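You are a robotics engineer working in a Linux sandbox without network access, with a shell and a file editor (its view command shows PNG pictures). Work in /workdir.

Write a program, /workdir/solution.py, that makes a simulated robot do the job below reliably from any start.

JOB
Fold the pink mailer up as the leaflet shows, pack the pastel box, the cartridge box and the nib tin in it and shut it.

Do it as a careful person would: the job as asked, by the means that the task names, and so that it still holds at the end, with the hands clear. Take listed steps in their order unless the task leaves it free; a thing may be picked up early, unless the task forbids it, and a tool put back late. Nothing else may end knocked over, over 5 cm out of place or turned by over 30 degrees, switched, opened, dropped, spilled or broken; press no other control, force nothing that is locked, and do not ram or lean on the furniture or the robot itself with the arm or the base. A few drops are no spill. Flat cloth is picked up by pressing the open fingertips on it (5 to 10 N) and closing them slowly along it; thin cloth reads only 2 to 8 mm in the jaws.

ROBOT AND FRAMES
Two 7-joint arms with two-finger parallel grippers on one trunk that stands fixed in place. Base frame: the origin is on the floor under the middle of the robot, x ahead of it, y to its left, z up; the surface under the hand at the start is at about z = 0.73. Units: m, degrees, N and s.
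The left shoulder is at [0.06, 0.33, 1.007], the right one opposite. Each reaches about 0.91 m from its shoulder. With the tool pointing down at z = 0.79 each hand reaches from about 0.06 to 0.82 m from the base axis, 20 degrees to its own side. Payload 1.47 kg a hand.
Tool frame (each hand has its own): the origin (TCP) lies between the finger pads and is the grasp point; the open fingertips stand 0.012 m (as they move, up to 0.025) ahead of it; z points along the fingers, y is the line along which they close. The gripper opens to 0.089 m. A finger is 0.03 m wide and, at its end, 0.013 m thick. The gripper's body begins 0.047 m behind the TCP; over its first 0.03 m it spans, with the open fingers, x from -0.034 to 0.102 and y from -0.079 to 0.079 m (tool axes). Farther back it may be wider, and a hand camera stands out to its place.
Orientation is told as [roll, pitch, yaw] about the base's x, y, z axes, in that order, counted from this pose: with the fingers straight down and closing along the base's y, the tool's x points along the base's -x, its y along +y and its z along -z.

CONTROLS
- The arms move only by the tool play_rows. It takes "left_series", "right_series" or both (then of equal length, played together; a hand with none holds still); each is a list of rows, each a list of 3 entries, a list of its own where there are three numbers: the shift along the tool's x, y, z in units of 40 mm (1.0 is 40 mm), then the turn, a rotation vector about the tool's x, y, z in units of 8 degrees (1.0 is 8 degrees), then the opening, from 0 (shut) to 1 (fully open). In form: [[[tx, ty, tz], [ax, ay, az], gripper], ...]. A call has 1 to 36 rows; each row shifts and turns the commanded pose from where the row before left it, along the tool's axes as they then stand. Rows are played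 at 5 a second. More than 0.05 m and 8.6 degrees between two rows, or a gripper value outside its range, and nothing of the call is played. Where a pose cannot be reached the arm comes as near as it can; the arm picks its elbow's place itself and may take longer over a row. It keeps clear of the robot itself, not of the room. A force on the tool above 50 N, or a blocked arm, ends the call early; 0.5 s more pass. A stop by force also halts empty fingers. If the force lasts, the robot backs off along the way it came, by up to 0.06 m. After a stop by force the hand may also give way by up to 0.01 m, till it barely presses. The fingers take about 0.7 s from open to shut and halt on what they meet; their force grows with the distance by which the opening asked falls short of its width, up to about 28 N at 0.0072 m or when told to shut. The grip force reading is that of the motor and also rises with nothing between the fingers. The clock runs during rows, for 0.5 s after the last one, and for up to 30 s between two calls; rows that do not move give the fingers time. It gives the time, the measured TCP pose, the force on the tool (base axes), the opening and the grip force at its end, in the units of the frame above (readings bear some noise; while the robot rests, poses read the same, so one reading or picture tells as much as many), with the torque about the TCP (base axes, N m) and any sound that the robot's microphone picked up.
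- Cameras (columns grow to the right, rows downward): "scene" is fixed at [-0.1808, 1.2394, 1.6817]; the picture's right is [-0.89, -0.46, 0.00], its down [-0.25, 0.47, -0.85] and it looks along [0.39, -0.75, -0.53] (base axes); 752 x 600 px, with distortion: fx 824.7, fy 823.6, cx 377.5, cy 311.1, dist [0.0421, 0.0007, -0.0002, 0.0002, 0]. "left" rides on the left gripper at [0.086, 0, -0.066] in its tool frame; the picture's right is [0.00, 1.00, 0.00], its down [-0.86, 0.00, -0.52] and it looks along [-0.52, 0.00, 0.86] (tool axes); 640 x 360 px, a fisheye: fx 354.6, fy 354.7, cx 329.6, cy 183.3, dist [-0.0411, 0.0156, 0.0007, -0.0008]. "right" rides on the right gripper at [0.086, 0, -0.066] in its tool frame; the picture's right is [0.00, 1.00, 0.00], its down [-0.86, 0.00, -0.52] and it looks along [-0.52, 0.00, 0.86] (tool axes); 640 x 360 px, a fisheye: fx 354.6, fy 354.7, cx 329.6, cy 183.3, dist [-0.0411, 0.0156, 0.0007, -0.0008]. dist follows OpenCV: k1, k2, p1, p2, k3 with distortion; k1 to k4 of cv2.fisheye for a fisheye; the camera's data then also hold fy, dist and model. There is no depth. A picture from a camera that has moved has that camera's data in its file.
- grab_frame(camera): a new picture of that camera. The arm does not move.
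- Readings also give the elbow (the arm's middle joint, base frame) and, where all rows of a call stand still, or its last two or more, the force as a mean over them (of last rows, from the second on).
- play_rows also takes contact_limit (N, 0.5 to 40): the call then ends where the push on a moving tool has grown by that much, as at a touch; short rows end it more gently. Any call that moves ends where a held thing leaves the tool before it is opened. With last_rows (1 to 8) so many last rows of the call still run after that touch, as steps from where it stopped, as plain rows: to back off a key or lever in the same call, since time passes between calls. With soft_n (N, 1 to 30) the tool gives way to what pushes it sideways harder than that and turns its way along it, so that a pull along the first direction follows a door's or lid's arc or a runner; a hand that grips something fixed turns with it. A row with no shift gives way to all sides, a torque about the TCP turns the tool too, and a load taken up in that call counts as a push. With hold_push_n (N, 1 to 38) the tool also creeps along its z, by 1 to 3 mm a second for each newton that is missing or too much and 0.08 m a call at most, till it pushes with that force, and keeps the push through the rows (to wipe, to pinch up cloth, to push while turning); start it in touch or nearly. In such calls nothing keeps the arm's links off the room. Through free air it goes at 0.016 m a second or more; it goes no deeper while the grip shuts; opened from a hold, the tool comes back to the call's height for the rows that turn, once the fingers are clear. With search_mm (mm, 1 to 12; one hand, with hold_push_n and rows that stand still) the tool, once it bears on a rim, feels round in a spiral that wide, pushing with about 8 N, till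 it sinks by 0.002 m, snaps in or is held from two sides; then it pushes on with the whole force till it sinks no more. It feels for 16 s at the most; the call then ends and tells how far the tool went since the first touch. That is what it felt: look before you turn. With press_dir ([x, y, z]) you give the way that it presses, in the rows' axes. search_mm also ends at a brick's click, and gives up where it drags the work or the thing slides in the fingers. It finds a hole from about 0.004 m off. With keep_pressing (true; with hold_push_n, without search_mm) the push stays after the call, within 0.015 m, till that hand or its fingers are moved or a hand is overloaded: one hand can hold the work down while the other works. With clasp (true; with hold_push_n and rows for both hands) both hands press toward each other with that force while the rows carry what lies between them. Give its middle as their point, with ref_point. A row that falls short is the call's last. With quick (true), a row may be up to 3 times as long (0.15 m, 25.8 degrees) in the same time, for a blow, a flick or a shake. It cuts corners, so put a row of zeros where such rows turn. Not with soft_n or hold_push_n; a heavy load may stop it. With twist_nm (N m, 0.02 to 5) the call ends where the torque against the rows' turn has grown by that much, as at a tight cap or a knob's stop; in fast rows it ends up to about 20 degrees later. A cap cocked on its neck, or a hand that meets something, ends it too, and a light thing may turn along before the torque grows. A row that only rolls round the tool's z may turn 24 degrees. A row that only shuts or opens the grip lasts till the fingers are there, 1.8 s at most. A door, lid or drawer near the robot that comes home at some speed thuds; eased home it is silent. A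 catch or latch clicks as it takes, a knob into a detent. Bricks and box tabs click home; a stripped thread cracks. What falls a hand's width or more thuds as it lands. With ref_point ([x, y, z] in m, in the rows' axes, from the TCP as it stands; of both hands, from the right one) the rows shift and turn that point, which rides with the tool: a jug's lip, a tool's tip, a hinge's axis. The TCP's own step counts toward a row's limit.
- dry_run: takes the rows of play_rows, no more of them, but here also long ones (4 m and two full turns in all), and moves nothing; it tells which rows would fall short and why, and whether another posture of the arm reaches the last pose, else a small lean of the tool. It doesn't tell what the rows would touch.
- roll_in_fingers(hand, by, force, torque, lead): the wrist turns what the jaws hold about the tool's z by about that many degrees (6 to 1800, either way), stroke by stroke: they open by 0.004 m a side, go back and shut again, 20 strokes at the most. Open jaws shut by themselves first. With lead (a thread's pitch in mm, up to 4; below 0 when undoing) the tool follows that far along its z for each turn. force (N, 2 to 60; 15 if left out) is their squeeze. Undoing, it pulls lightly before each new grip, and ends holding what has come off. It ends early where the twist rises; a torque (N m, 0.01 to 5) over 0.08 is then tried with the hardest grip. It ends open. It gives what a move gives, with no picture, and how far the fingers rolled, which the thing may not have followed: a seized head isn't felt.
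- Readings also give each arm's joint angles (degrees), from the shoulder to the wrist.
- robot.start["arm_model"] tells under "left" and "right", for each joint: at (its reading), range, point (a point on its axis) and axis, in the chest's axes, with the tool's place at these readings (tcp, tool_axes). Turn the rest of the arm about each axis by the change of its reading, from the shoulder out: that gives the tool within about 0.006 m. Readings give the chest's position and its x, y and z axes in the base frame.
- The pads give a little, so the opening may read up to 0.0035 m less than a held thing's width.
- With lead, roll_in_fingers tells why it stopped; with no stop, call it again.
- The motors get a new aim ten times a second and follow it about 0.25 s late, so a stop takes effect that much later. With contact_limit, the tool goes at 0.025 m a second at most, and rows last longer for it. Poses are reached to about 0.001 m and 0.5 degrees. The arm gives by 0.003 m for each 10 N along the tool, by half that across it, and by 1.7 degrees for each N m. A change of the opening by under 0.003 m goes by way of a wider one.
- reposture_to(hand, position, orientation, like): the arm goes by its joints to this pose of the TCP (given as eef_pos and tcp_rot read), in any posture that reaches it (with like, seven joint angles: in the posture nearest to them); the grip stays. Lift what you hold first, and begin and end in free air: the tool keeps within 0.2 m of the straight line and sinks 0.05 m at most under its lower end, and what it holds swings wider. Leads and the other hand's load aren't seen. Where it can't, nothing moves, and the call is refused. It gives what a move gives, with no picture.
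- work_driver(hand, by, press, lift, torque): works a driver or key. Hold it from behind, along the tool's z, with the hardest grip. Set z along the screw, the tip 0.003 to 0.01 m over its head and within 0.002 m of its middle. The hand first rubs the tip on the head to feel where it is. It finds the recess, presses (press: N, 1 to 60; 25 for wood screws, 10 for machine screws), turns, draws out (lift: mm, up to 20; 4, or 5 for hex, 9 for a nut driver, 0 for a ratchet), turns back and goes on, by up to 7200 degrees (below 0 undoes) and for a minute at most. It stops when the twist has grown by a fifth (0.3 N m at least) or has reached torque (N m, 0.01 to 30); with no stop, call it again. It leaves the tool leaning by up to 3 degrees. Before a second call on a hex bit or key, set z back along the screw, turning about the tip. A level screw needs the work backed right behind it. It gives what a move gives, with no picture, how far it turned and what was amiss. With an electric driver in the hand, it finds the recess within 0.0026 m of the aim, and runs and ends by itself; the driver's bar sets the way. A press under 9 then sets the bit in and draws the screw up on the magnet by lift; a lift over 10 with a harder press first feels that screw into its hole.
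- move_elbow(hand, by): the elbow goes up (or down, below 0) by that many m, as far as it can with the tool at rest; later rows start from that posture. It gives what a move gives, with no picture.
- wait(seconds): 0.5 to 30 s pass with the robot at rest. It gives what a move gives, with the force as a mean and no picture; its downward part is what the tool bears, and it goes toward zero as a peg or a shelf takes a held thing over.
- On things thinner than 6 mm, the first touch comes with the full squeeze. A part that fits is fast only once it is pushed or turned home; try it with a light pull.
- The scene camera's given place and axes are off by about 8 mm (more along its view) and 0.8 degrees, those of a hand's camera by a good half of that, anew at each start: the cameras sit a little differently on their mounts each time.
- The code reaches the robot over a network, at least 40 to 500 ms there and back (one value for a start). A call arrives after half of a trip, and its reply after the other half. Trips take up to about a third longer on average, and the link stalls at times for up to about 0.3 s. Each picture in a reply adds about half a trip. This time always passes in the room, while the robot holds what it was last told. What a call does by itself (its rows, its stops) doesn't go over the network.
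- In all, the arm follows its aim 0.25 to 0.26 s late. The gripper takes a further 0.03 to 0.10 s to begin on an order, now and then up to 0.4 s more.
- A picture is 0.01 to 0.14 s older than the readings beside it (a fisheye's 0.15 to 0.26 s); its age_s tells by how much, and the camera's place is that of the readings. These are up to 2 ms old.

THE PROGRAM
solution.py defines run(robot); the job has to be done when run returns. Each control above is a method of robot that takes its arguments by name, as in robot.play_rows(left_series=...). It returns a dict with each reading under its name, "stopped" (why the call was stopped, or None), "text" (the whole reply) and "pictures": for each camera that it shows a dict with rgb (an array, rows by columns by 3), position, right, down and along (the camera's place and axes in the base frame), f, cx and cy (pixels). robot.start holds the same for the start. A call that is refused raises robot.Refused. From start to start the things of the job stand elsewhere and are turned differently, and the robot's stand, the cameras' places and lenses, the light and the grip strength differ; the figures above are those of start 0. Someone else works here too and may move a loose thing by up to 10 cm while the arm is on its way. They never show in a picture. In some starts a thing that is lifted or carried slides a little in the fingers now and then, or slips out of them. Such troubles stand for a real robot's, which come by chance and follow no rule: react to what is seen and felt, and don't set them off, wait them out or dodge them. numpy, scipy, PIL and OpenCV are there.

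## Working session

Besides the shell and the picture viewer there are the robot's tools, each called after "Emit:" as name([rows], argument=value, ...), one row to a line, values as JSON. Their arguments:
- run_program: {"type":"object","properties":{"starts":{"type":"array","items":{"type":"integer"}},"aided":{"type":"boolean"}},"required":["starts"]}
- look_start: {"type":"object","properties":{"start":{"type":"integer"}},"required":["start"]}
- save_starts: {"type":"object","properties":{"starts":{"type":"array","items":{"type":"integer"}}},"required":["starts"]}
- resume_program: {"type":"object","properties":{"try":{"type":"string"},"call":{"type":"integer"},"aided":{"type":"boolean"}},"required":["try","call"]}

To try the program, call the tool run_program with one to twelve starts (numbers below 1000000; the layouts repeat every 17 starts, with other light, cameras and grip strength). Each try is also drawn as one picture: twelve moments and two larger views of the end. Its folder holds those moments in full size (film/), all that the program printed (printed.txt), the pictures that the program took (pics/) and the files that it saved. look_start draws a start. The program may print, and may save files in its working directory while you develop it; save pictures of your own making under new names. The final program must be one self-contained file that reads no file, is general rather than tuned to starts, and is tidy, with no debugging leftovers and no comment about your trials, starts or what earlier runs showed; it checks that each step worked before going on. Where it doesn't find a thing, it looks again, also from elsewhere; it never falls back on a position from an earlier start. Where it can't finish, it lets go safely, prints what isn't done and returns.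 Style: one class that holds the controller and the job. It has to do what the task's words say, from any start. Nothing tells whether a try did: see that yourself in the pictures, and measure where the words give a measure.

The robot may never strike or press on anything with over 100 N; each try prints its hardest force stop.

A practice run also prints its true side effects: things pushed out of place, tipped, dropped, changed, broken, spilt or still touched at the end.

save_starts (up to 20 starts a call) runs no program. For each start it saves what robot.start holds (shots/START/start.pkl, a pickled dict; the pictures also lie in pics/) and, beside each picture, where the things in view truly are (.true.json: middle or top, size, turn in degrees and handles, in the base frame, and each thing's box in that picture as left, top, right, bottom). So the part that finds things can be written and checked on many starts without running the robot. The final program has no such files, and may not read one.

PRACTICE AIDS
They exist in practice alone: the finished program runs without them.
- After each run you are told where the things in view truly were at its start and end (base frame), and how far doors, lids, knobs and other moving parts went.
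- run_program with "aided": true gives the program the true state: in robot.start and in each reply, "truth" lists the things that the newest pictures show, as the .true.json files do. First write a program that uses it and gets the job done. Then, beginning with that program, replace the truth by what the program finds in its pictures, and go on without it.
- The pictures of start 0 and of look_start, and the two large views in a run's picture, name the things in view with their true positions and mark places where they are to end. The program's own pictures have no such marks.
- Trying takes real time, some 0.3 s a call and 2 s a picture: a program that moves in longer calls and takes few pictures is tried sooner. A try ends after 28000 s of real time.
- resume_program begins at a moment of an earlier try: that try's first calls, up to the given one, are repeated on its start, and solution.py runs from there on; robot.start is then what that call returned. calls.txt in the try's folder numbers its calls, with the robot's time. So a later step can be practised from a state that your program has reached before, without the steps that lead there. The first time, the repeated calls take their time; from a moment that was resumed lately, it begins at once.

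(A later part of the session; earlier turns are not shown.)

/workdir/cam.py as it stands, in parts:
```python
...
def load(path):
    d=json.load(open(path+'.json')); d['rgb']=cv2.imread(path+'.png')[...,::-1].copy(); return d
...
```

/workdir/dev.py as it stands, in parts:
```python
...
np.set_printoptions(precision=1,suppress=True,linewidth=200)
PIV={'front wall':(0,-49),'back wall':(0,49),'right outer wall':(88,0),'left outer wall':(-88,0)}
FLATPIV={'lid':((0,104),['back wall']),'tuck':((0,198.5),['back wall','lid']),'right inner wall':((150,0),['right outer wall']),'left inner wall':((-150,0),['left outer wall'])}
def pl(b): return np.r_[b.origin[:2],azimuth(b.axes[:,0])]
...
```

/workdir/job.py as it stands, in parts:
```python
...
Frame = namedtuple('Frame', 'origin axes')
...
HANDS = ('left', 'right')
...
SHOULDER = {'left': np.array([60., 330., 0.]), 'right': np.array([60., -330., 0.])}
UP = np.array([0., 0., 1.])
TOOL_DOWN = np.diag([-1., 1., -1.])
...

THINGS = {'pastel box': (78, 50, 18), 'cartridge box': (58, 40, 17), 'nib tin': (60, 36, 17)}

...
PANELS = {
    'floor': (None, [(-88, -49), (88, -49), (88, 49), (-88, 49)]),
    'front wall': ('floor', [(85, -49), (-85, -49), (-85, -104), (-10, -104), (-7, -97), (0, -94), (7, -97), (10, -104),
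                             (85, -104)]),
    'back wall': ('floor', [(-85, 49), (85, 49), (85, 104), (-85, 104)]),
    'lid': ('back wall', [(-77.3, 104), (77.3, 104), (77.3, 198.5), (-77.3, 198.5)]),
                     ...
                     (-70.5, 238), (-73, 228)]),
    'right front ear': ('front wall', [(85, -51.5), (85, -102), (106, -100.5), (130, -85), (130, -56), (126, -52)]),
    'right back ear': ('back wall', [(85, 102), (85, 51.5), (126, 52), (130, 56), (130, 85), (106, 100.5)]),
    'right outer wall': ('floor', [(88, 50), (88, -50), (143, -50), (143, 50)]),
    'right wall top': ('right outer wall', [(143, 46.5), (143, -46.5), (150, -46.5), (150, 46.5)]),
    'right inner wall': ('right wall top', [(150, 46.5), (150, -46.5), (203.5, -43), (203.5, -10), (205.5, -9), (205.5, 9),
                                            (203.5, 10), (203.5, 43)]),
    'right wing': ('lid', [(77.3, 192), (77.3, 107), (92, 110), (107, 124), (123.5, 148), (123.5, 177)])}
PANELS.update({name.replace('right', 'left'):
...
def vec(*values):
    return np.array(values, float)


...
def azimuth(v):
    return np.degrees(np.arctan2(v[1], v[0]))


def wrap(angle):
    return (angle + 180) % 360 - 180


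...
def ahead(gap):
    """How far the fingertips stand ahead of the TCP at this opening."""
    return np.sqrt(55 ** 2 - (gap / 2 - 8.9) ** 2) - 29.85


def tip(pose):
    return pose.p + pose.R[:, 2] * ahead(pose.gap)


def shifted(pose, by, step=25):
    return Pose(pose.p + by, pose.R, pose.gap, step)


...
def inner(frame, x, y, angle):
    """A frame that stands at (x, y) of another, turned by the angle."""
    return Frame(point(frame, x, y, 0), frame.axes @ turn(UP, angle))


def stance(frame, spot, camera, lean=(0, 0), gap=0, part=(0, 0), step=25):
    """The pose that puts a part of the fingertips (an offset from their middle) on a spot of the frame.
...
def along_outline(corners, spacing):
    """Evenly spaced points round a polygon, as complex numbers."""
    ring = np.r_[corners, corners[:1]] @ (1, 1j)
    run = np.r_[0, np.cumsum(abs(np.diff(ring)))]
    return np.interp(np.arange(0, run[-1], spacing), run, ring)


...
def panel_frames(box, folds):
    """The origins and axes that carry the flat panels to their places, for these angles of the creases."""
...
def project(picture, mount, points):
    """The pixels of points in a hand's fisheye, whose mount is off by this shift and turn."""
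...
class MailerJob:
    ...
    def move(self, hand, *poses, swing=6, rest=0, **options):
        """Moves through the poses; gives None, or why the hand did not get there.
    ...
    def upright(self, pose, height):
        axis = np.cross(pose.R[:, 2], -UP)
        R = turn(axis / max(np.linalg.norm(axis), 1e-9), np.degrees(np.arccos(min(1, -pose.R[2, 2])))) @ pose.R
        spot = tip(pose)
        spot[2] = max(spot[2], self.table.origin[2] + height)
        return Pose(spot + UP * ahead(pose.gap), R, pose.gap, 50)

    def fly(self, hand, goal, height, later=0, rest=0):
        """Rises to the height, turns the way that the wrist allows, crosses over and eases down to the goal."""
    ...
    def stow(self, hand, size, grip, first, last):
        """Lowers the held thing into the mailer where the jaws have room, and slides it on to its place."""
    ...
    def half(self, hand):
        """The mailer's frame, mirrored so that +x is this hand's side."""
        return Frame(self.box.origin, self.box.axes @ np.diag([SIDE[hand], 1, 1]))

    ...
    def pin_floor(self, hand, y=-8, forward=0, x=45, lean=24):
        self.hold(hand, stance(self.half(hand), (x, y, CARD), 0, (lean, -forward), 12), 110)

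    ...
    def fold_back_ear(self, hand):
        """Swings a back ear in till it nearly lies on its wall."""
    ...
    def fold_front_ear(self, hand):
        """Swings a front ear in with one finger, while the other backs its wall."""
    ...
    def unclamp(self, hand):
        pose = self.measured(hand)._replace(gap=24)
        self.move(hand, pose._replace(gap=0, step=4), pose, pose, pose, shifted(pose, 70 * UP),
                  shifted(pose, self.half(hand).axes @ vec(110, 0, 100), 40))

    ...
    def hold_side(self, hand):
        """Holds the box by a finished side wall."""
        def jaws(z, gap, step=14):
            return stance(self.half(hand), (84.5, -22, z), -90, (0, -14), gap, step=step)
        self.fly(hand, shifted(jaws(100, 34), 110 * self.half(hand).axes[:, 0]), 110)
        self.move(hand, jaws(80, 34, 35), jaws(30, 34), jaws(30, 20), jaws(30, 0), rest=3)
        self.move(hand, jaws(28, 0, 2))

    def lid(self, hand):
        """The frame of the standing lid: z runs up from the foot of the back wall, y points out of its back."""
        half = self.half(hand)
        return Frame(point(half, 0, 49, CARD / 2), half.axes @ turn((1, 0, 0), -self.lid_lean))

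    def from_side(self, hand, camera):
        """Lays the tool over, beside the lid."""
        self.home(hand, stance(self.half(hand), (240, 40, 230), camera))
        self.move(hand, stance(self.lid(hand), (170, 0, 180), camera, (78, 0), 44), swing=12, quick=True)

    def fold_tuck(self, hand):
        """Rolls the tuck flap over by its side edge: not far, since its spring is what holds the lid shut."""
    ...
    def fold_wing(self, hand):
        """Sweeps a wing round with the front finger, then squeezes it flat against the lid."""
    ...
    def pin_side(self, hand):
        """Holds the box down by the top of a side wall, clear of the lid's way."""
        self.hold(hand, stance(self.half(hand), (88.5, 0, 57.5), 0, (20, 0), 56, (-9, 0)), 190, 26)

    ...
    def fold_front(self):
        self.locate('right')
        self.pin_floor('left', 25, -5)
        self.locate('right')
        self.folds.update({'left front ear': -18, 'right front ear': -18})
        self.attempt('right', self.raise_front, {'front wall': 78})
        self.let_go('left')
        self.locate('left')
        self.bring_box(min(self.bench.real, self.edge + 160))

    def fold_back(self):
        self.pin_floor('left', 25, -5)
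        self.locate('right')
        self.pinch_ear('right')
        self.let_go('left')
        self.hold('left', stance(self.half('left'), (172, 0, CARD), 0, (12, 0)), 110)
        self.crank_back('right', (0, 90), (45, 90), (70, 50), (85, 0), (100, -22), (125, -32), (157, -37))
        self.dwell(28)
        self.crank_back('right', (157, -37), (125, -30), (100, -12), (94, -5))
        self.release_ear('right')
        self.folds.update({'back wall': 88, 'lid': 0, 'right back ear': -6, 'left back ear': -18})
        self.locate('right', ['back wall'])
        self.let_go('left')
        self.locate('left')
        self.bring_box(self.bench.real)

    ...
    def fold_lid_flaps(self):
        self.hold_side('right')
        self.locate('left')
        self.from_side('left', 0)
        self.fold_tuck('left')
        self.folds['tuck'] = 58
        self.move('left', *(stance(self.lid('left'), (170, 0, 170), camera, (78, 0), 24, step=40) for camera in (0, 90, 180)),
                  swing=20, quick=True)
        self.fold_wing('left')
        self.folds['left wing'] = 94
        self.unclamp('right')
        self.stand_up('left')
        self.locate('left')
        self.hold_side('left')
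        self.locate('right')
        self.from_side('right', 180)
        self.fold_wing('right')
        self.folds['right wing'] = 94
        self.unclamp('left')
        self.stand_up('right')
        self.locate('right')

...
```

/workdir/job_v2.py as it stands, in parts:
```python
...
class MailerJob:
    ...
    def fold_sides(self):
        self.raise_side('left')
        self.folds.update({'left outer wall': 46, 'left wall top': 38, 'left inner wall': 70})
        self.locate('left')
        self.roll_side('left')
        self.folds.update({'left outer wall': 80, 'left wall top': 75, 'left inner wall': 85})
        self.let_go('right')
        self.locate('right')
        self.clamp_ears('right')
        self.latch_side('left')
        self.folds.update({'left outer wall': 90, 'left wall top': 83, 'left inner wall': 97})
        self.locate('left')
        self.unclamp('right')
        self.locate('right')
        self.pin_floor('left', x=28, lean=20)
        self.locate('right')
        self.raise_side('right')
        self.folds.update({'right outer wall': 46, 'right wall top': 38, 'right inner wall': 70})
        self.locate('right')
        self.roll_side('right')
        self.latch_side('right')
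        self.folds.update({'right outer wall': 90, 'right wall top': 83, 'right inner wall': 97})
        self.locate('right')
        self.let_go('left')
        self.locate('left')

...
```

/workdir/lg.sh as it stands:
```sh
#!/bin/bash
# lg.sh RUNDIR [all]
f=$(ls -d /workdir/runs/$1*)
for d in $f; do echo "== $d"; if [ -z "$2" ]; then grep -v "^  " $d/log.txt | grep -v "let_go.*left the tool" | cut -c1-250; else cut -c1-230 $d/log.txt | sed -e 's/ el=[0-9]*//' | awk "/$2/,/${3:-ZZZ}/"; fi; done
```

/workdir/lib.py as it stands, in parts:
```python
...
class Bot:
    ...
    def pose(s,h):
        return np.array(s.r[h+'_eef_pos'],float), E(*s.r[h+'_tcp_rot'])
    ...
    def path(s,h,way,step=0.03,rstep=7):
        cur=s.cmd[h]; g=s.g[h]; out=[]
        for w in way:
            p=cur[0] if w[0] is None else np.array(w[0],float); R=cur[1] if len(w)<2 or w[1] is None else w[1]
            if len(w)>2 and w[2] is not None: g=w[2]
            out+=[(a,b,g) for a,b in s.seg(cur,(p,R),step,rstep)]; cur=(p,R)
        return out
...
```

View /workdir/v/b.png

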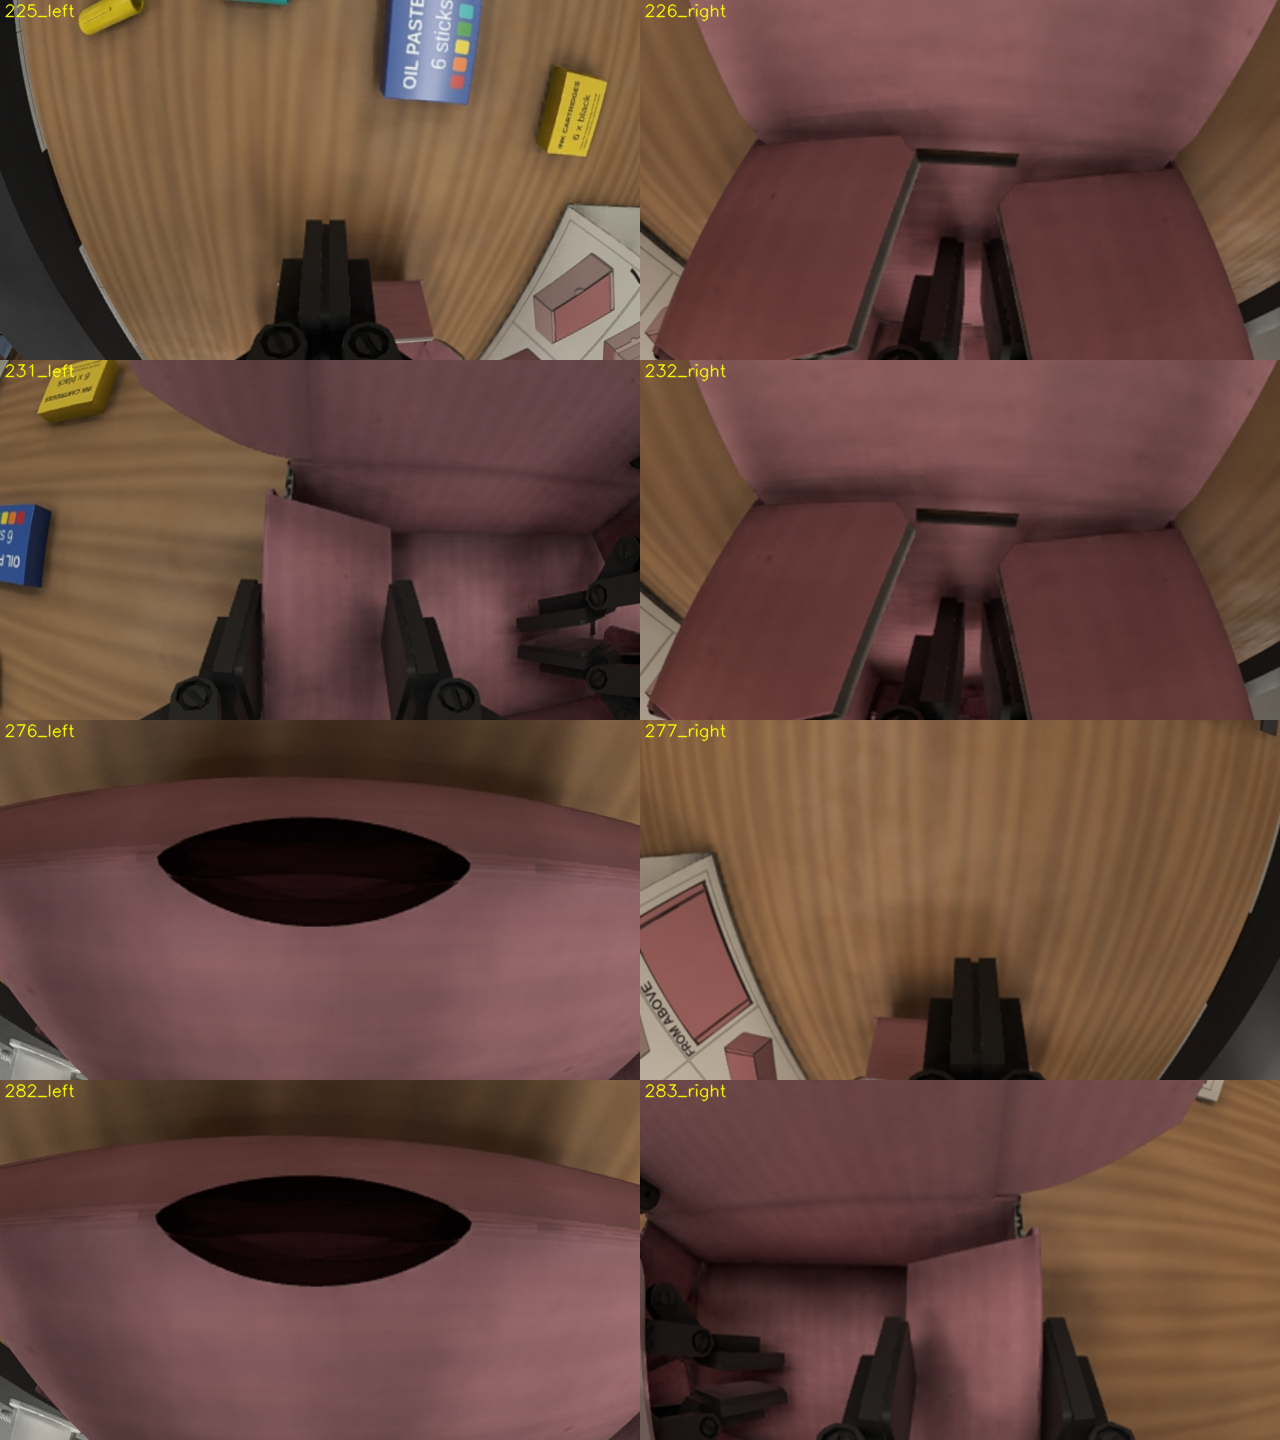

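```bash
cd /workdir; cat > /tmp/g.py <<'E'
import sys; sys.path.insert(0,'/workdir')
import pickle,numpy as np,cv2,cam
from job import *
rows=[]
for i in range(17):
    st=pickle.load(open(f'/workdir/shots/{i}/start.pkl','rb')); c=st['pictures']['scene']
    for h in HANDS:
        R=Rotation.from_euler('xyz',st[h+'_tcp_rot'],degrees=True).as_matrix()@TOOL_DOWN
        p=vec(*st[h+'_eef_pos']); v=(p-np.array(c['position'])); d=np.linalg.norm(v); v/=d
        rows.append((i,h,(v@R).round(2),round(d,2),st[h+'_tcp_rot']))
for r in rows: print(r)
E
python3 /tmp/g.py
```

```text
(0, 'left', array([-0.44, -0.77,  0.47]), np.float64(1.37), [0.0, 0.0, 0.0])
(0, 'right', array([-0.41, -0.82,  0.41]), np.float64(1.74), [0.0, 0.0, 0.1])
(1, 'left', array([-0.26,  0.79,  0.55]), np.float64(1.39), [0.0, 0.0, 0.0])
(1, 'right', array([-0.34,  0.62,  0.71]), np.float64(0.99), [0.0, -0.1, 0.1])
(2, 'left', array([-0.07,  0.95,  0.31]), np.float64(1.38), [0.0, 0.0, 0.0])
(2, 'right', array([-0.12,  0.87,  0.47]), np.float64(1.09), [0.0, 0.0, 0.0])
(3, 'left', array([-0.19,  0.85,  0.49]), np.float64(1.33), [0.0, 0.0, 0.0])
(3, 'right', array([-0.26,  0.69,  0.67]), np.float64(1.05), [0.0, 0.0, 0.0])
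(4, 'left', array([-0.19,  0.83,  0.53]), np.float64(1.03), [0.0, 0.0, 0.0])
(4, 'right', array([-0.19,  0.68,  0.71]), np.float64(0.64), [0.0, 0.0, 0.0])
(5, 'left', array([-0.07,  0.83,  0.55]), np.float64(0.98), [0.0, 0.0, 0.0])
(5, 'right', array([-0.05,  0.6 ,  0.8 ]), np.float64(0.66), [0.0, -0.1, 0.0])
(6, 'left', array([-0.33,  0.87,  0.37]), np.float64(1.3), [0.0, 0.0, 0.0])
(6, 'right', array([-0.45,  0.77,  0.45]), np.float64(1.03), [0.0, 0.0, 0.0])
(7, 'left', array([-0.3 ,  0.84,  0.46]), np.float64(1.33), [0.0, 0.0, 0.0])
(7, 'right', array([-0.34,  0.75,  0.56]), np.float64(1.0), [0.0, 0.0, 0.0])
(8, 'left', array([-0.48, -0.74,  0.48]), np.float64(0.56), [0.0, 0.0, 0.0])
(8, 'right', array([-0.34, -0.88,  0.35]), np.float64(0.94), [0.0, 0.0, 0.1])
(9, 'left', array([-0.2 , -0.64,  0.74]), np.float64(0.56), [0.0, 0.0, 0.0])
(9, 'right', array([-0.13, -0.81,  0.57]), np.float64(0.9), [0.0, 0.0, 0.0])
(10, 'left', array([-0.17,  0.9 ,  0.4 ]), np.float64(1.33), [0.0, 0.0, 0.0])
(10, 'right', array([-0.22,  0.84,  0.49]), np.float64(1.08), [0.0, 0.0, 0.1])
(11, 'left', array([0.05, 0.81, 0.58]), np.float64(0.96), [0.0, 0.0, 0.0])
(11, 'right', array([0.05, 0.49, 0.87]), np.float64(0.68), [0.0, 0.0, 0.0])
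(12, 'left', array([-0.17,  0.34,  0.92]), np.float64(0.82), [0.0, 0.0, 0.0])
(12, 'right', array([-0.16, -0.25,  0.96]), np.float64(0.83), [0.0, 0.0, 0.0])
(13, 'left', array([-0.08,  0.93,  0.35]), np.float64(1.07), [0.0, 0.0, 0.0])
(13, 'right', array([-0.13,  0.84,  0.53]), np.float64(0.72), [0.0, 0.0, 0.0])
(14, 'left', array([-0.27, -0.83,  0.49]), np.float64(0.53), [0.0, 0.0, 0.0])
(14, 'right', array([-0.19, -0.93,  0.32]), np.float64(0.92), [0.0, 0.0, 0.0])
(15, 'left', array([-0.35,  0.88,  0.31]), np.float64(1.29), [0.0, 0.0, 0.0])
(15, 'right', array([-0.5 ,  0.74,  0.45]), np.float64(1.05), [0.0, 0.0, 0.0])
(16, 'left', array([-0.31, -0.78,  0.54]), np.float64(1.36), [0.0, 0.0, 0.0])
(16, 'right', array([-0.26, -0.87,  0.42]), np.float64(1.74), [0.0, 0.0, 0.0])
```

```bash
cd /workdir; cat > grip.py <<'E'
from job import *
def gripper(gap):
    """boxes in tool frame relative to TCP: (name, lo, hi)"""
    a=ahead(gap); g=gap/2; B=[]
    for s in (1,-1):
        def yb(n,x0,x1,y0,y1,z0,z1): B.append((n,vec(x0,min(s*y0,s*y1),z0),vec(x1,max(s*y0,s*y1),z1)))
        yb('finger',-15,15,g,g+12.2,a-40,a)
        yb('knuckle',-15,15,g,g+33,a-62,a-40)
        yb('hook',-8,8,68,79,-82,-47)
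        yb('hook',-8,8,45,70,-95,-78)
    B.append(('palm',vec(-33,-46,-80),vec(33,46,-47)))
    B.append(('body',vec(-40,-44,-150),vec(40,44,-80)))
    B.append(('block',vec(-55,-20,-116),vec(-30,20,-79)))
    B.append(('cam',vec(72,-13,-84),vec(102,13,-54)))
    B.append(('stalk',vec(40,-4,-125),vec(75,4,-80)))
    return B
E
cat > /tmp/g.py <<'E'
import sys; sys.path.insert(0,'/workdir')
import pickle,numpy as np,cv2,cam
from grip import *
ims=[]
for i,h in ((8,'left'),(14,'left'),(9,'left'),(4,'right'),(13,'right'),(12,'right')):
    st=pickle.load(open(f'/workdir/shots/{i}/start.pkl','rb')); c=st['pictures']['scene']
    R=Rotation.from_euler('xyz',st[h+'_tcp_rot'],degrees=True).as_matrix()@TOOL_DOWN
    p=1000*vec(*st[h+'_eef_pos'])
    pr=lambda P: cam.project(c,(p+np.array(P,float)@R.T)/1000)
    ctr=pr([0,0,-60]); sc=450/(260*c['f']/np.linalg.norm(p-1000*np.array(c['position'])))
    M=np.array([[sc,0,225-sc*ctr[0]],[0,sc,225-sc*ctr[1]]])
    im=cv2.warpAffine(np.ascontiguousarray(c['rgb'][...,::-1]),M,(450,450),flags=cv2.INTER_CUBIC)
    for n,lo,hi in gripper(88.8):
        C=np.array(list(product(*zip(lo,hi)))); U=pr(C)@M[:,:2].T+M[:,2]
        for a in range(8):
            for b in (1,2,4):
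                if not a&b: cv2.line(im,tuple(U[a].astype(int).tolist()),tuple(U[a|b].astype(int).tolist()),(0,255,0) if n!='hook' else (0,0,255),1)
    ims.append(im)
cv2.imwrite('/workdir/v/b.png',np.vstack([np.hstack(ims[:3]),np.hstack(ims[3:])]))
E
python3 /tmp/g.py
```

```text
(no output)
```

View /workdir/v/b.png

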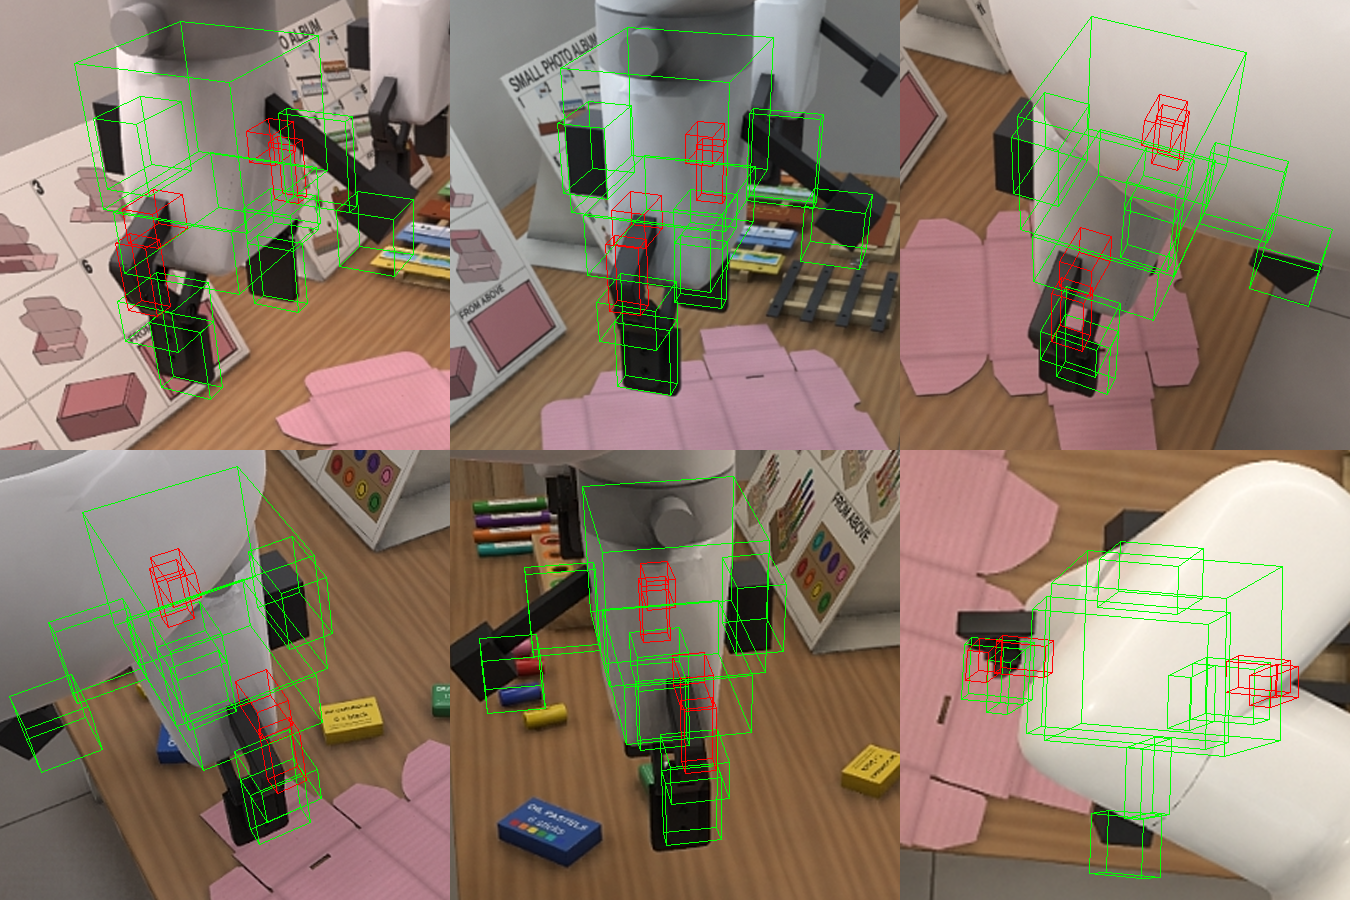

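```bash
cd /workdir; ./lg.sh 115 'MARK after fold_back' 'SEE 148'; ./lg.sh 115 'MARK after fold_ears ..left' 'SEE 204' | cut -c1-200
```

```text
== /workdir/runs/115_start0
MARK after fold_back [] call 132 t 356.1 wall 181
  133 l t=360 fly:377<hold:387 tip=[-45.2  -8.4  21.5] err=[-0.2 -0.4 -1.1] F=[-1.2  0.3  1.2] gap=11.6 q=[-29, 40, 56, 130, -30, 20, 136] oF=[0.4 0.2 0.4]
  134 l t=362 hold:388<pin_floor:871 tip=[-45.8  -4.3   7.7] err=[ 0.1  4.5 10.1] F=[-1.7  0.5 18.8] gap=12.2 q=[-26, 41, 52, 130, -32, 17, 136] oF=[ 0.5 -0.1 -0.5]
  135 l t=364 hold:392<pin_floor:871 tip=[-45.7  -4.1   7.5] err=[ 0.7  4.6 13. ] F=[-4.4 -1.5 27.8] gap=12.4 q=[-26, 41, 52, 129, -32, 17, 136] oF=[ 0.  -0.5  0. ]
  136 l t=365 hold:392<pin_floor:871 tip=[-45.7  -4.1   7.6] err=[ 1.7  5.  13.1] F=[-2.7 -0.6 25.3] gap=12.4 q=[-26, 41, 52, 130, -32, 17, 136] oF=[ 0.7  0.3 -0.1]
  137 r t=368 fly:377<fold_ears:1135 tip=[141.9 -71.7 197.5] err=[ 2.  -1.7  0.3] F=[-0.1 -0.1  0.1] gap=88.8 q=[4, -16, 20, 137, 6, 58, 145] oF=[-2.4 -1.  25.7]
SEE 138 r fold_ears:1135 [477.1 -24.3 -89.4] err [ 0.3 -0.7  0.3] q=0.94/0.2 fw=82/84 bw=82/84 l=5/1 rfe=-1/-13 rbe=-7/ lfe=-12/-13 lbe=-21/-19
  139 r t=372 fly:377<fold_back_ear:934 tip=[166.3  74.2  23.8] err=[ 2.3 -1.8 -0.2] F=[-0.1 -0.2 -0.6] gap=0.0 q=[-12, 26, 21, 122, 27, 34, 74] oF=[-2.7 -0.6 25. ]
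  140 r t=376 fold_back_ear:936<fold_ears:1136 tip=[68.5 33.2 14.4] err=[-0.4 -0.9 -0.6] F=[ 0.5 -1.1 -0.1] gap=0.0 q=[-9, 25, 36, 136, 44, 5, 68] oF=[-5.4  0.  25.9]
  141 r t=379 fold_back_ear:937<fold_ears:1136 tip=[154.9   0.1  28.9] err=[ 0.9  0.1 -1.1] F=[ 0.2 -0.8  0.1] gap=0.0 q=[-31, 15, 48, 145, 54, 12, 51] oF=[-5.1 -0.2 24.6]
  142 r t=382 fly:377<fold_ears:1138 tip=[140.8 -69.6 198.2] err=[0.8 0.4 0.9] F=[-0.  -0.4  0.4] gap=88.9 q=[-5, -16, 28, 136, 9, 58, 142] oF=[-4.9 -0.1 25.5]
SEE 143 r fold_ears:1138 [481.9 -21.6 -85.9] err [-0.1 -1.1  0.2] q=0.95/0.3 fw=84/84 bw=73/74 l=4/-2 rfe=-13/-13 rbe=82/73 lfe=-12/-13 lbe=-22/-19
  144 r t=385 fly:377<fold_front_ear:945 tip=[ 118.6 -121.    49.6] err=[ 0.5  0.1 -0.3] F=[ 0.7 -0.1  0.3] gap=49.9 q=[1, -3, 29, 151, 3, 31, 114] oF=[-5.  -0.  25.4]
  145 r t=390 fold_front_ear:946<fold_ears:1139 tip=[ 59.9 -45.7  21.3] err=[-1.2 -1.1 -0.6] F=[ 1.9 -2.  -0. ] gap=11.6 q=[8, 18, 24, 132, -14, 33, 129] oF=[-4.   1.3 25.2]
  146 r t=392 fold_front_ear:948<fold_ears:1139 tip=[133.7 -40.5  20.7] err=[-1.3 -0.6 -1.2] F=[ 0.4 -0.1 -0.9] gap=37.5 q=[0, 14, 22, 138, -11, 30, 118] oF=[-3.6  1.  25.9]
  147 r t=395 fly:377<fold_ears:1141 tip=[140.9  38.3 195.7] err=[ 0.9 -1.7 -1.5] F=[-0.2  0.2  0.1] gap=88.7 q=[-3, 8, 24, 113, -4, 60, 89] oF=[-3.2  0.8 24.9]
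SEE 148 r fold_ears:1141 [483.2 -22.6 -85.6] err [ 0.5 -0.5  0. ] q=0.86/0.3 fw=84/86 bw=74/74 l=1/-2 rfe=94/90 rbe=72/ rwi=/9 lfe=-12/-13 lbe=-22/-19
== /workdir/runs/115_start0
MARK after fold_ears ['left'] call 169 t 444.0 wall 257
  170 l t=446 fly:377<square_back:973 tip=[ -1.7 126.8 213.7] err=[-1.7  0.1 -1.3] F=[ 0.7 -0.2  0.2] gap=0.0 q=[-122, -50, 130, 57, 36, 87, 108] oF=[ 1.8  0.  25.3]
  171 l t=450 square_back:974<fold_side:1150 tip=[ -3.2  37.4 181.5] err=[-3.1  3.1  1.5] F=[-0.6  9.4 -0.2] gap=0.0 q=[-98, -36, 122, 91, 31, 70, 109] oF=[ 3.5 -7.  27. ]
PEEK 173 squaring [486.  -24.8 -88.7] tilt 0 fw=80 bw=86 l=9 t=27 rfe=90 rbe=73 rwi=-6 lfe=92 lbe=73
  174 l t=461 square_back:977<fold_side:1150 tip=[ -1.6  92.8 214.9] err=[-1.5  0.7 -0.1] F=[ 0.5 -0.3  0.2] gap=0.0 q=[-113, -44, 126, 70, 34, 82, 107] oF=[ 1.  -0.  25.6]
  175 l t=464 fly:377<fold_side:1151 tip=[-140.3   37.3  195.2] err=[-0.2 -2.7 -2. ] F=[-0.  -0.3 -0.1] gap=88.7 q=[-98, -19, 117, 110, 19, 63, 81] oF=[ 1.2 -0.2 25.3]
SEE 176 l fold_side:1151 [486.5 -25.1 -88.3] err [0.6 0.5 0.4] q=0.87/0.2 fw=77/80 bw=85/86 l=0/1 rfe=90/90 rbe=66/73 lfe=95/92 lbe=72/73
  177 l t=468 fly:377<meet_edge:858 tip=[-227.7   -5.3   18.7] err=[ 0.8 -0.2 -0. ] F=[-0.5 -0.3 -0.7] gap=0.0 q=[-107, -25, 126, 134, 36, 36, 83] oF=[ 1.6 -0.4 26.2]
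  178 l t=471 meet_edge:859<raise_side:958 tip=[-228.1   -4.6   -0.1] err=[0.4 0.8 2.2] F=[ 1.1 -2.   7.3] gap=0.0 q=[-110, -27, 130, 134, 39, 34, 81] oF=[ 1.1 -0.3 25.1]
  179 l t=473 meet_edge:860<raise_side:958 tip=[-221.8   -3.6   -0.1] err=[-4.1  1.7  2.2] F=[-6.8 -0.4  9.5] gap=0.0 q=[-110, -28, 130, 133, 39, 34, 82] oF=[ 1.2  0.1 24.8]
  180 l t=475 meet_edge:867<raise_side:958 tip=[-221.7   -3.7   -0. ] err=[-5.3  1.6  1.3] F=[-8.   0.5  7.2] gap=0.0 q=[-110, -28, 130, 133, 39, 34, 82] oF=[ 1.1  0.1 25. ]
  181 l t=476 meet_edge:867<raise_side:958 tip=[-221.7   -3.8   -0. ] err=[-5.8  1.5  0.5] F=[-8.1  2.5  2.5] gap=0.0 q=[-109, -28, 130, 133, 39, 34, 82] oF=[ 1.  -0.6 25.1]
  182 l t=482 raise_side:959<fold_side:1152 tip=[-166.6   -5.7    0.3] err=[-4.4 -0.8 -1.5] F=[-8.3 -2.   2.6] gap=0.0 q=[-106, -30, 132, 129, 39, 36, 89] oF=[ 1.1 -0.1 24.6]
  183 l t=486 raise_side:964<fold_side:1152 tip=[-110.2   -6.    43.6] err=[-0.  -1.1 -1.3] F=[ 0.1 -0.5 -0.2] gap=0.0 q=[-98, -29, 127, 123, 34, 43, 99] oF=[ 1.7 -0.5 26.1]
  184 l t=489 raise_side:966<fold_side:1152 tip=[-228.3  -17.2  112.1] err=[ 1.7 -2.3  2.1] F=[-0.7  0.5 -0.2] gap=0.0 q=[-81, 4, 99, 136, -6, 45, 114] oF=[ 2.  -0.2 25.7]
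PEEK 186 raised [485.8 -24.8 -88.3] tilt 0 fw=80 bw=79 rfe=90 rbe=73 lfe=92 liw=39
  187 l t=493 fly:377<fold_side:1155 tip=[-138.7  -70.1  199.2] err=[ 1.3 -0.1  2. ] F=[-0.  -0.2  0.3] gap=88.6 q=[-91, 15, 126, 130, -14, 59, 170] oF=[ 1.7 -0.3 25. ]
SEE 188 l fold_side:1155 [484.2 -23.9 -88.4] err [-1.  -1.6 -0.1] q=0.93/0.5 fw=76/80 bw=78/79 l=-1/1 rfe=90/90 rbe=66/73 lfe=98/92 lbe=72/74 low=40/ lwt=12/ liw=68/
  189 l t=498 fly:377<roll_side:995 tip=[-201.5    5.2   62.1] err=[0.8 1.1 0.2] F=[-0.5  0.5 -0.9] gap=54.0 q=[-42, 28, 50, 164, -7, -42, 16] oF=[ 1.8 -0.4 24.9]
  190 l t=503 roll_side:998<fold_side:1156 tip=[-71.5  11.6  45.1] err=[-0.5 -0.5 -0.9] F=[ 0.8 -0.7  1.2] gap=39.9 q=[31, 36, 28, 128, 78, -50, -34] oF=[ 2.1  0.4 25.7]
PEEK 192 rolled [485.8 -24.6 -88.3] tilt 0 fw=80 bw=77 rfe=90 rbe=73 lfe=91 lbe=88 low=87 lwt=10 liw=121
  193 l t=507 latch_side:1003<fold_side:1158 tip=[-83.9  26.2  27.4] err=[ 1.5 -2.1 -1.3] F=[ 2.6 -4.3  0.9] gap=9.6 q=[29, 38, 27, 129, 72, -49, -31] oF=[ 1.   0.1 24.8]
  194 l t=510 latch_side:1005<fold_side:1158 tip=[-84.2  27.7  28.2] err=[ 1.3 -0.3 -0.7] F=[ 2.6 -0.8 -0.3] gap=9.5 q=[30, 38, 26, 128, 73, -48, -32] oF=[ 1.3  0.2 24.9]
!  195 left latch_side:1008<fold_side:1158 stopped in row 8 (left hand): the held thing left the tool; the commanded pose is now the measured one
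  195 l t=512 latch_side:1008<fold_side:1158 tip=[-84.5  28.4  22.8] err=[0. 0. 0.] F=[-0.2 -1.4  1.9] gap=10.0 q=[29, 38, 26, 128, 72, -48, -31] oF=[0.6 1.  2.2]
  196 r t=514 latch_side:1008<fold_side:1158 tip=[31.4 -1.7  8.3] err=[-0.5  8.3 14.4] F=[ 1.8  2.6 25.4] gap=12.7 q=[-5, 26, 32, 130, 26, 19, 85] oF=[0.4 0.3 2.4]
  197 l t=516 latch_side:1008<fold_side:1158 tip=[-84.5  28.9  22.8] err=[-0.2  0.9  9.9] F=[-6.4 -3.5 18.2] gap=9.6 q=[30, 38, 26, 128, 72, -48, -31] oF=[ 1.7  3.2 26. ]
  198 l t=517 latch_side:1008<fold_side:1158 tip=[-84.4  29.2  22.3] err=[-0.2  1.2 12.4] F=[-7.4 -4.2 25.6] gap=9.6 q=[30, 39, 26, 128, 71, -48, -30] oF=[ 0.2  3.2 24.4]
  199 l t=519 latch_side:1008<fold_side:1158 tip=[-84.4  29.3  22.2] err=[-0.2  1.3 15.3] F=[-7.5 -4.8 31.6] gap=9.6 q=[30, 39, 26, 128, 71, -48, -30] oF=[ 0.7  2.4 23.9]
  200 l t=520 latch_side:1008<fold_side:1158 tip=[-84.2  29.4  21.8] err=[-0.   1.4 17.9] F=[-8.  -5.8 36.7] gap=10.0 q=[30, 39, 26, 128, 71, -48, -30] oF=[ 0.9  3.6 23.1]
  201 l t=523 latch_side:1011<fold_side:1158 tip=[-191.6  -26.6  200.6] err=[ 0.4 -6.9  0.4] F=[-0.1  0.6  0.8] gap=23.6 q=[21, -8, 28, 142, 117, -32, -77] oF=[ 0.3  2.  26.5]
  202 l t=528 latch_side:1013<fold_side:1158 tip=[-250.3   -0.3  230. ] err=[-0.3 -0.3  0. ] F=[-0.2  0.8  0.4] gap=23.6 q=[11, -8, 3, 123, 0, 65, 106] oF=[ 1.7  2.1 26.8]
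  203 l t=531 fly:377<fold_side:1160 tip=[-141.5  -67.8  198.6] err=[-1.5  2.1  1.3] F=[ 0.2 -0.2 -0.1] gap=89.0 q=[16, -9, 15, 131, 3, 58, 156] oF=[ 0.9  1.9 25.9]
SEE 204 l fold_side:1160 [484.1  -7.1 -88.6] err [-17.   -1.6   0.1] q=0.79/0.3 fw=75/80 bw=79/80 l=-1/1 rfe=87/90 rbe=66/73 lfe=102/88 lbe=77/78 low=70/ lwt=83/ liw=97/
```

```bash
cd /workdir; cat > sim.py <<'E'
"""offline clearance check of the hand against the mailer"""
import sys
from job import *
np.set_printoptions(precision=1,suppress=True,linewidth=200)
def gripper(gap):
    a=ahead(gap); g=gap/2; B=[]
    for s in (1,-1):
        def yb(n,x0,x1,y0,y1,z0,z1): B.append((n,vec(x0,min(s*y0,s*y1),z0),vec(x1,max(s*y0,s*y1),z1)))
        yb('knuckle',-15,15,g+3,g+22,a-55,a-40)
        yb('knuckle',-12,12,g+10,g+33,a-68,a-54)
    B.append(('palm',vec(-22,-50,-60),vec(22,50,-47)))
    B.append(('palm',vec(-30,-50,-80),vec(30,50,-60)))
    B.append(('body',vec(-37,-46,-150),vec(37,46,-80)))
    B.append(('wrist',vec(-48,-48,-300),vec(48,48,-150)))
    B.append(('block',vec(-55,-20,-116),vec(-30,20,-79)))
    B.append(('cam',vec(72,-13,-84),vec(102,13,-52)))
    B.append(('stalk',vec(40,-4,-125),vec(75,4,-85)))
    return B
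PTS=[]
for n,(name,(_,ring)) in enumerate(PANELS.items()):
    r=np.array(ring,np.float32); xs=np.arange(r[:,0].min(),r[:,0].max()+.1,4); ys=np.arange(r[:,1].min(),r[:,1].max()+.1,4)
    P=[(x,y,0) for x in xs for y in ys if cv2.pointPolygonTest(r,(float(x),float(y)),False)>=0]
    P+=[(z.real,z.imag,0) for z in along_outline(np.array(ring),3)]
    PTS.append((name,np.array(P)))
def cloud(box,folds):
    F=panel_frames(box,folds); return [(name,F.origin[n]+P@F.axes[n].T) for n,(name,P) in enumerate(PTS)]
def gaps(pose,cl,z0=730):
    out={}
    for part,lo,hi in gripper(max(0,pose.gap)):
        C=pose.p+np.array(list(product(*zip(lo,hi))))@pose.R.T
        out[part,'table']=min(out.get((part,'table'),99),C[:,2].min()-z0)
        for name,P in cl:
            q=abs((P-pose.p)@pose.R-(lo+hi)/2)-(hi-lo)/2
            d=(np.linalg.norm(np.maximum(q,0),axis=1)+np.minimum(q.max(1),0)).min()-1.3
            out[part,name]=min(out.get((part,name),99),d)
    return out
class Dry(MailerJob):
    def __init__(s,folds,x=480,y=-25):
        s.reply={'left_joint angles':[0]*6+[100],'right_joint angles':[0]*6+[100],'text':'','stopped':None}
        s.table=Frame(vec(0,0,730),np.eye(3)); s.box=inner(s.table,x,y,-90); s.folds=dict(folds); s.busy=set(); s.clicks=0; s.lid_lean=90-folds.get('back wall',90)
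        s.aim={h:stance(s.half(h),(250,0,230),0) for h in HANDS}; s.rec=[]
    def measured(s,h): return s.aim[h]
    def force(s,h): return vec(0,0,28 if h in s.busy else 2.5)
    def press(s,*a,**k): return True
    def dwell(s,t): pass
    def peek(s,*a): pass
    def locate(s,*a,**k): pass
    def home(s,h,p): s.aim[h]=p._replace(gap=s.aim[h].gap)
    def meet_edge(s,hand,pose,outward,newtons,height,on_table=True):
        s.fly(hand,shifted(pose,8*outward+20*UP),height); s.move(hand,pose); return 0,0
    def send(s,h,path,**k):
        f=sys._getframe(1)
        while f.f_code.co_name in('move','fly','hold'): f=f.f_back
        s.rec+=[('%s:%d'%(f.f_code.co_name,f.f_lineno),h,p) for p in path]; s.aim[h]=path[-1]
    def report(s,ignore=(),limit=5):
        cl=cloud(s.box,s.folds); best={}
        for c,h,p in s.rec:
            for (part,name),d in gaps(p,cl).items():
                if d<limit and not any(i in name for i in ignore) and d<best.get((c,part,name),(99,))[0]: best[c,part,name]=(d,(tip(p)-s.box.origin)@s.box.axes)
        for k,v in best.items(): print('  ',*k,'%.0f'%v[0],v[1])
        for h in HANDS:
            P=[p for c,hh,p in s.rec if hh==h]
            if P:
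                W=[tip(p)-295*p.R[:,2]-SHOULDER[h] for p in P]
                T=[wrap(azimuth(s.upright(p,0).R[:,0])-azimuth(w)) for p,w in zip(P,W)]
                print('  ',h,'reach %.0f..%.0f twist %.0f..%.0f'%(min(np.hypot(*w[:2]) for w in W),max(np.hypot(*w[:2]) for w in W),min(T),max(T)))
        s.rec=[]
WALLS={'front wall':88,'back wall':88,'left front ear':-13,'right front ear':-13,'left back ear':-19,'right back ear':-6}
EARS={**WALLS,**{h+e:92 for h in HANDS for e in(' front ear',' back ear')}}
def side(h): return {h+' outer wall':90,h+' wall top':83,h+' inner wall':97}
BOTH={**EARS,**side('left'),**side('right')}
E
cat > /tmp/t.py <<'E'
import sys; sys.path.insert(0,'/workdir')
from sim import *
d=Dry(WALLS); print('pin'); d.pin_floor('left'); d.report()
print('back ear'); d.fold_back_ear('right'); d.report(['right back ear'])
d.folds['right back ear']=92
print('front ear'); d.fold_front_ear('right'); d.report(['right front ear'])
d=Dry(EARS); print('pin'); d.pin_floor('right',x=32); d.report()
for f in (d.raise_side,d.roll_side,d.latch_side):
    print(f.__name__); f('left'); d.report(['left outer','left inner','left wall'])
d=Dry({**EARS,**side('left')}); print('pin'); d.pin_floor('left',x=28,lean=20); d.report()
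d=Dry(BOTH); print('hold'); d.hold_side('right'); d.report()
d.from_side('left',0); d.fold_tuck('left'); d.report(['tuck'])
d.folds['tuck']=58
d.move('left', *(stance(d.lid('left'), (170, 0, 170), camera, (78, 0), 24, step=40) for camera in (0, 90, 180)),swing=20)
d.fold_wing('left'); d.report(['left wing'])
d.folds.update({'left wing':94,'right wing':94}); d.unclamp('right'); d.report(); d.pin_side('right'); d.report()
for name, first, last in (('pastel box', -14, -44.5), ('cartridge box', 20, 49.5), ('nib tin', 5, 5)):
    print(name); d.stow('left',THINGS[name],(THINGS[name][0]/2-20,12,0),first,last); d.report()
E
python3 /tmp/t.py
```

```text
pin
   pin_floor:871 knuckle front wall 1 [-45.9  -9.2  -2.4]
   pin_floor:871 knuckle left front ear 1 [-45.9  -9.2  -2.4]
   pin_floor:871 palm left front ear -0 [-45.9  -9.2  -2.4]
   pin_floor:871 palm front wall 1 [-45.9  -9.2  -2.4]
   left reach 433..516 twist 104..127
back ear
   fold_back_ear:936 block right wing 1 [130.  50.  15.]
   fold_back_ear:936 palm right wing -11 [69. 34. 15.]
   fold_back_ear:936 body right wing -5 [69. 34. 15.]
   fold_back_ear:936 knuckle right wing -5 [69. 34. 15.]
   fold_back_ear:936 palm lid -1 [69. 34. 15.]
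   fold_back_ear:936 knuckle back wall 2 [69. 34. 15.]
   fold_back_ear:936 knuckle lid 3 [69. 34. 15.]
   fold_back_ear:936 body lid 1 [69. 34. 15.]
   fold_back_ear:937 knuckle right wing 3 [72.5 26.  15. ]
   fold_back_ear:937 palm lid 3 [72.5 26.  15. ]
   fold_back_ear:937 palm right wing -8 [72.5 26.  15. ]
   fold_back_ear:937 body right wing 2 [72.5 26.  15. ]
   right reach 362..516 twist -107..-92
front ear
   fold_front_ear:946 knuckle front wall 5 [ 61.  -44.5  22. ]
   fold_front_ear:948 knuckle front wall 5 [ 77.  -36.5  22. ]
   right reach 353..449 twist -123..-103
pin
   pin_floor:871 knuckle front wall 1 [32.8 -9.3 -2.4]
   pin_floor:871 palm front wall -3 [32.8 -9.3 -2.4]
   pin_floor:871 palm right front ear 1 [32.8 -9.3 -2.4]
   pin_floor:871 palm right back ear 1 [32.8 -9.3 -2.4]
   right reach 424..494 twist -124..-97
raise_side
   left reach 424..482 twist 104..121
roll_side
   left reach 252..451 twist 17..107
latch_side
   latch_side:1003 cam lid 2 [-85.5  28.   29. ]
   latch_side:1003 cam tuck 1 [-85.5  28.   29. ]
   latch_side:1005 cam lid 3 [-85.5  28.   29. ]
   latch_side:1005 cam tuck 1 [-85.5  28.   29. ]
   latch_side:1008 cam lid -0 [-84.2  28.    7. ]
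   latch_side:1008 cam tuck 1 [-85.3  28.   26.7]
   latch_side:1008 knuckle left front ear 5 [-85.   28.   22.1]
   latch_side:1008 cam left wing -0 [-84.2  28.    2. ]
   latch_side:1008 palm left front ear -8 [-84.2  28.    4. ]
   latch_side:1008 palm front wall -9 [-84.2  28.    2. ]
   latch_side:1011 palm front wall -4 [-84.7  28.    8.6]
   latch_side:1011 palm left front ear -5 [-84.7  28.    8.6]
   latch_side:1011 cam lid 0 [-84.7  28.    8.6]
   latch_side:1011 cam left wing 0 [-84.7  28.    8.6]
   latch_side:1011 cam tuck 1 [-85.5  28.   30. ]
   left reach 260..375 twist 39..52
pin
   pin_floor:871 knuckle front wall 1 [-28.9  -9.2  -2.4]
   pin_floor:871 palm front wall 1 [-28.9  -9.2  -2.4]
   left reach 433..526 twist 104..128
hold
   hold_side:1021 knuckle right wall top 5 [ 84.5 -22.   28. ]
   hold_side:1021 knuckle right inner wall 5 [ 84.5 -22.   28. ]
   right reach 345..424 twist -97..164
   fold_tuck:1041 palm left wing 4 [-54.   28.8 141.5]
   left reach 386..489 twist -6..99
   fold_wing:1051 knuckle lid 5 [-47.3  51.1  97.3]
   left reach 421..502 twist -101..79
   unclamp:981 knuckle right wall top 5 [ 84.5 -22.   28. ]
   unclamp:981 knuckle right inner wall 5 [ 84.5 -22.   28. ]
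   right reach 345..394 twist 146..161
   right reach 379..469 twist -180..164
pastel box
   stow:734 block tuck 3 [-14.  -16.   32.6]
   set_down:695 block tuck 4 [-14.  -16.   29.1]
   stow:737 block tuck -2 [21.  -7.3 29.7]
   stow:737 palm right wing 3 [21.  -7.3 20.7]
   stow:739 block tuck -4 [-3.5 -7.3 31.7]
   left reach 332..515 twist -162..-66
cartridge box
   stow:733 cam tuck 3 [-138.2  -55.9   98. ]
   stow:734 block tuck 3 [ 20.  -16.   31.6]
   set_down:695 block tuck 4 [ 20.  -16.   28.1]
   stow:737 block tuck -1 [-10.   -7.3  28.7]
   stow:739 block tuck -3 [13.5 -7.3 30.7]
   stow:741 block tuck 2 [  6.7 -16.2  37.9]
   left reach 341..512 twist -179..159
nib tin
   stow:733 cam tuck 3 [-138.2  -56.5   98. ]
   stow:734 block tuck 3 [  5.  -16.   31.6]
   set_down:695 block tuck 1 [  5.  -16.   41.1]
   left reach 341..497 twist -179..159
```

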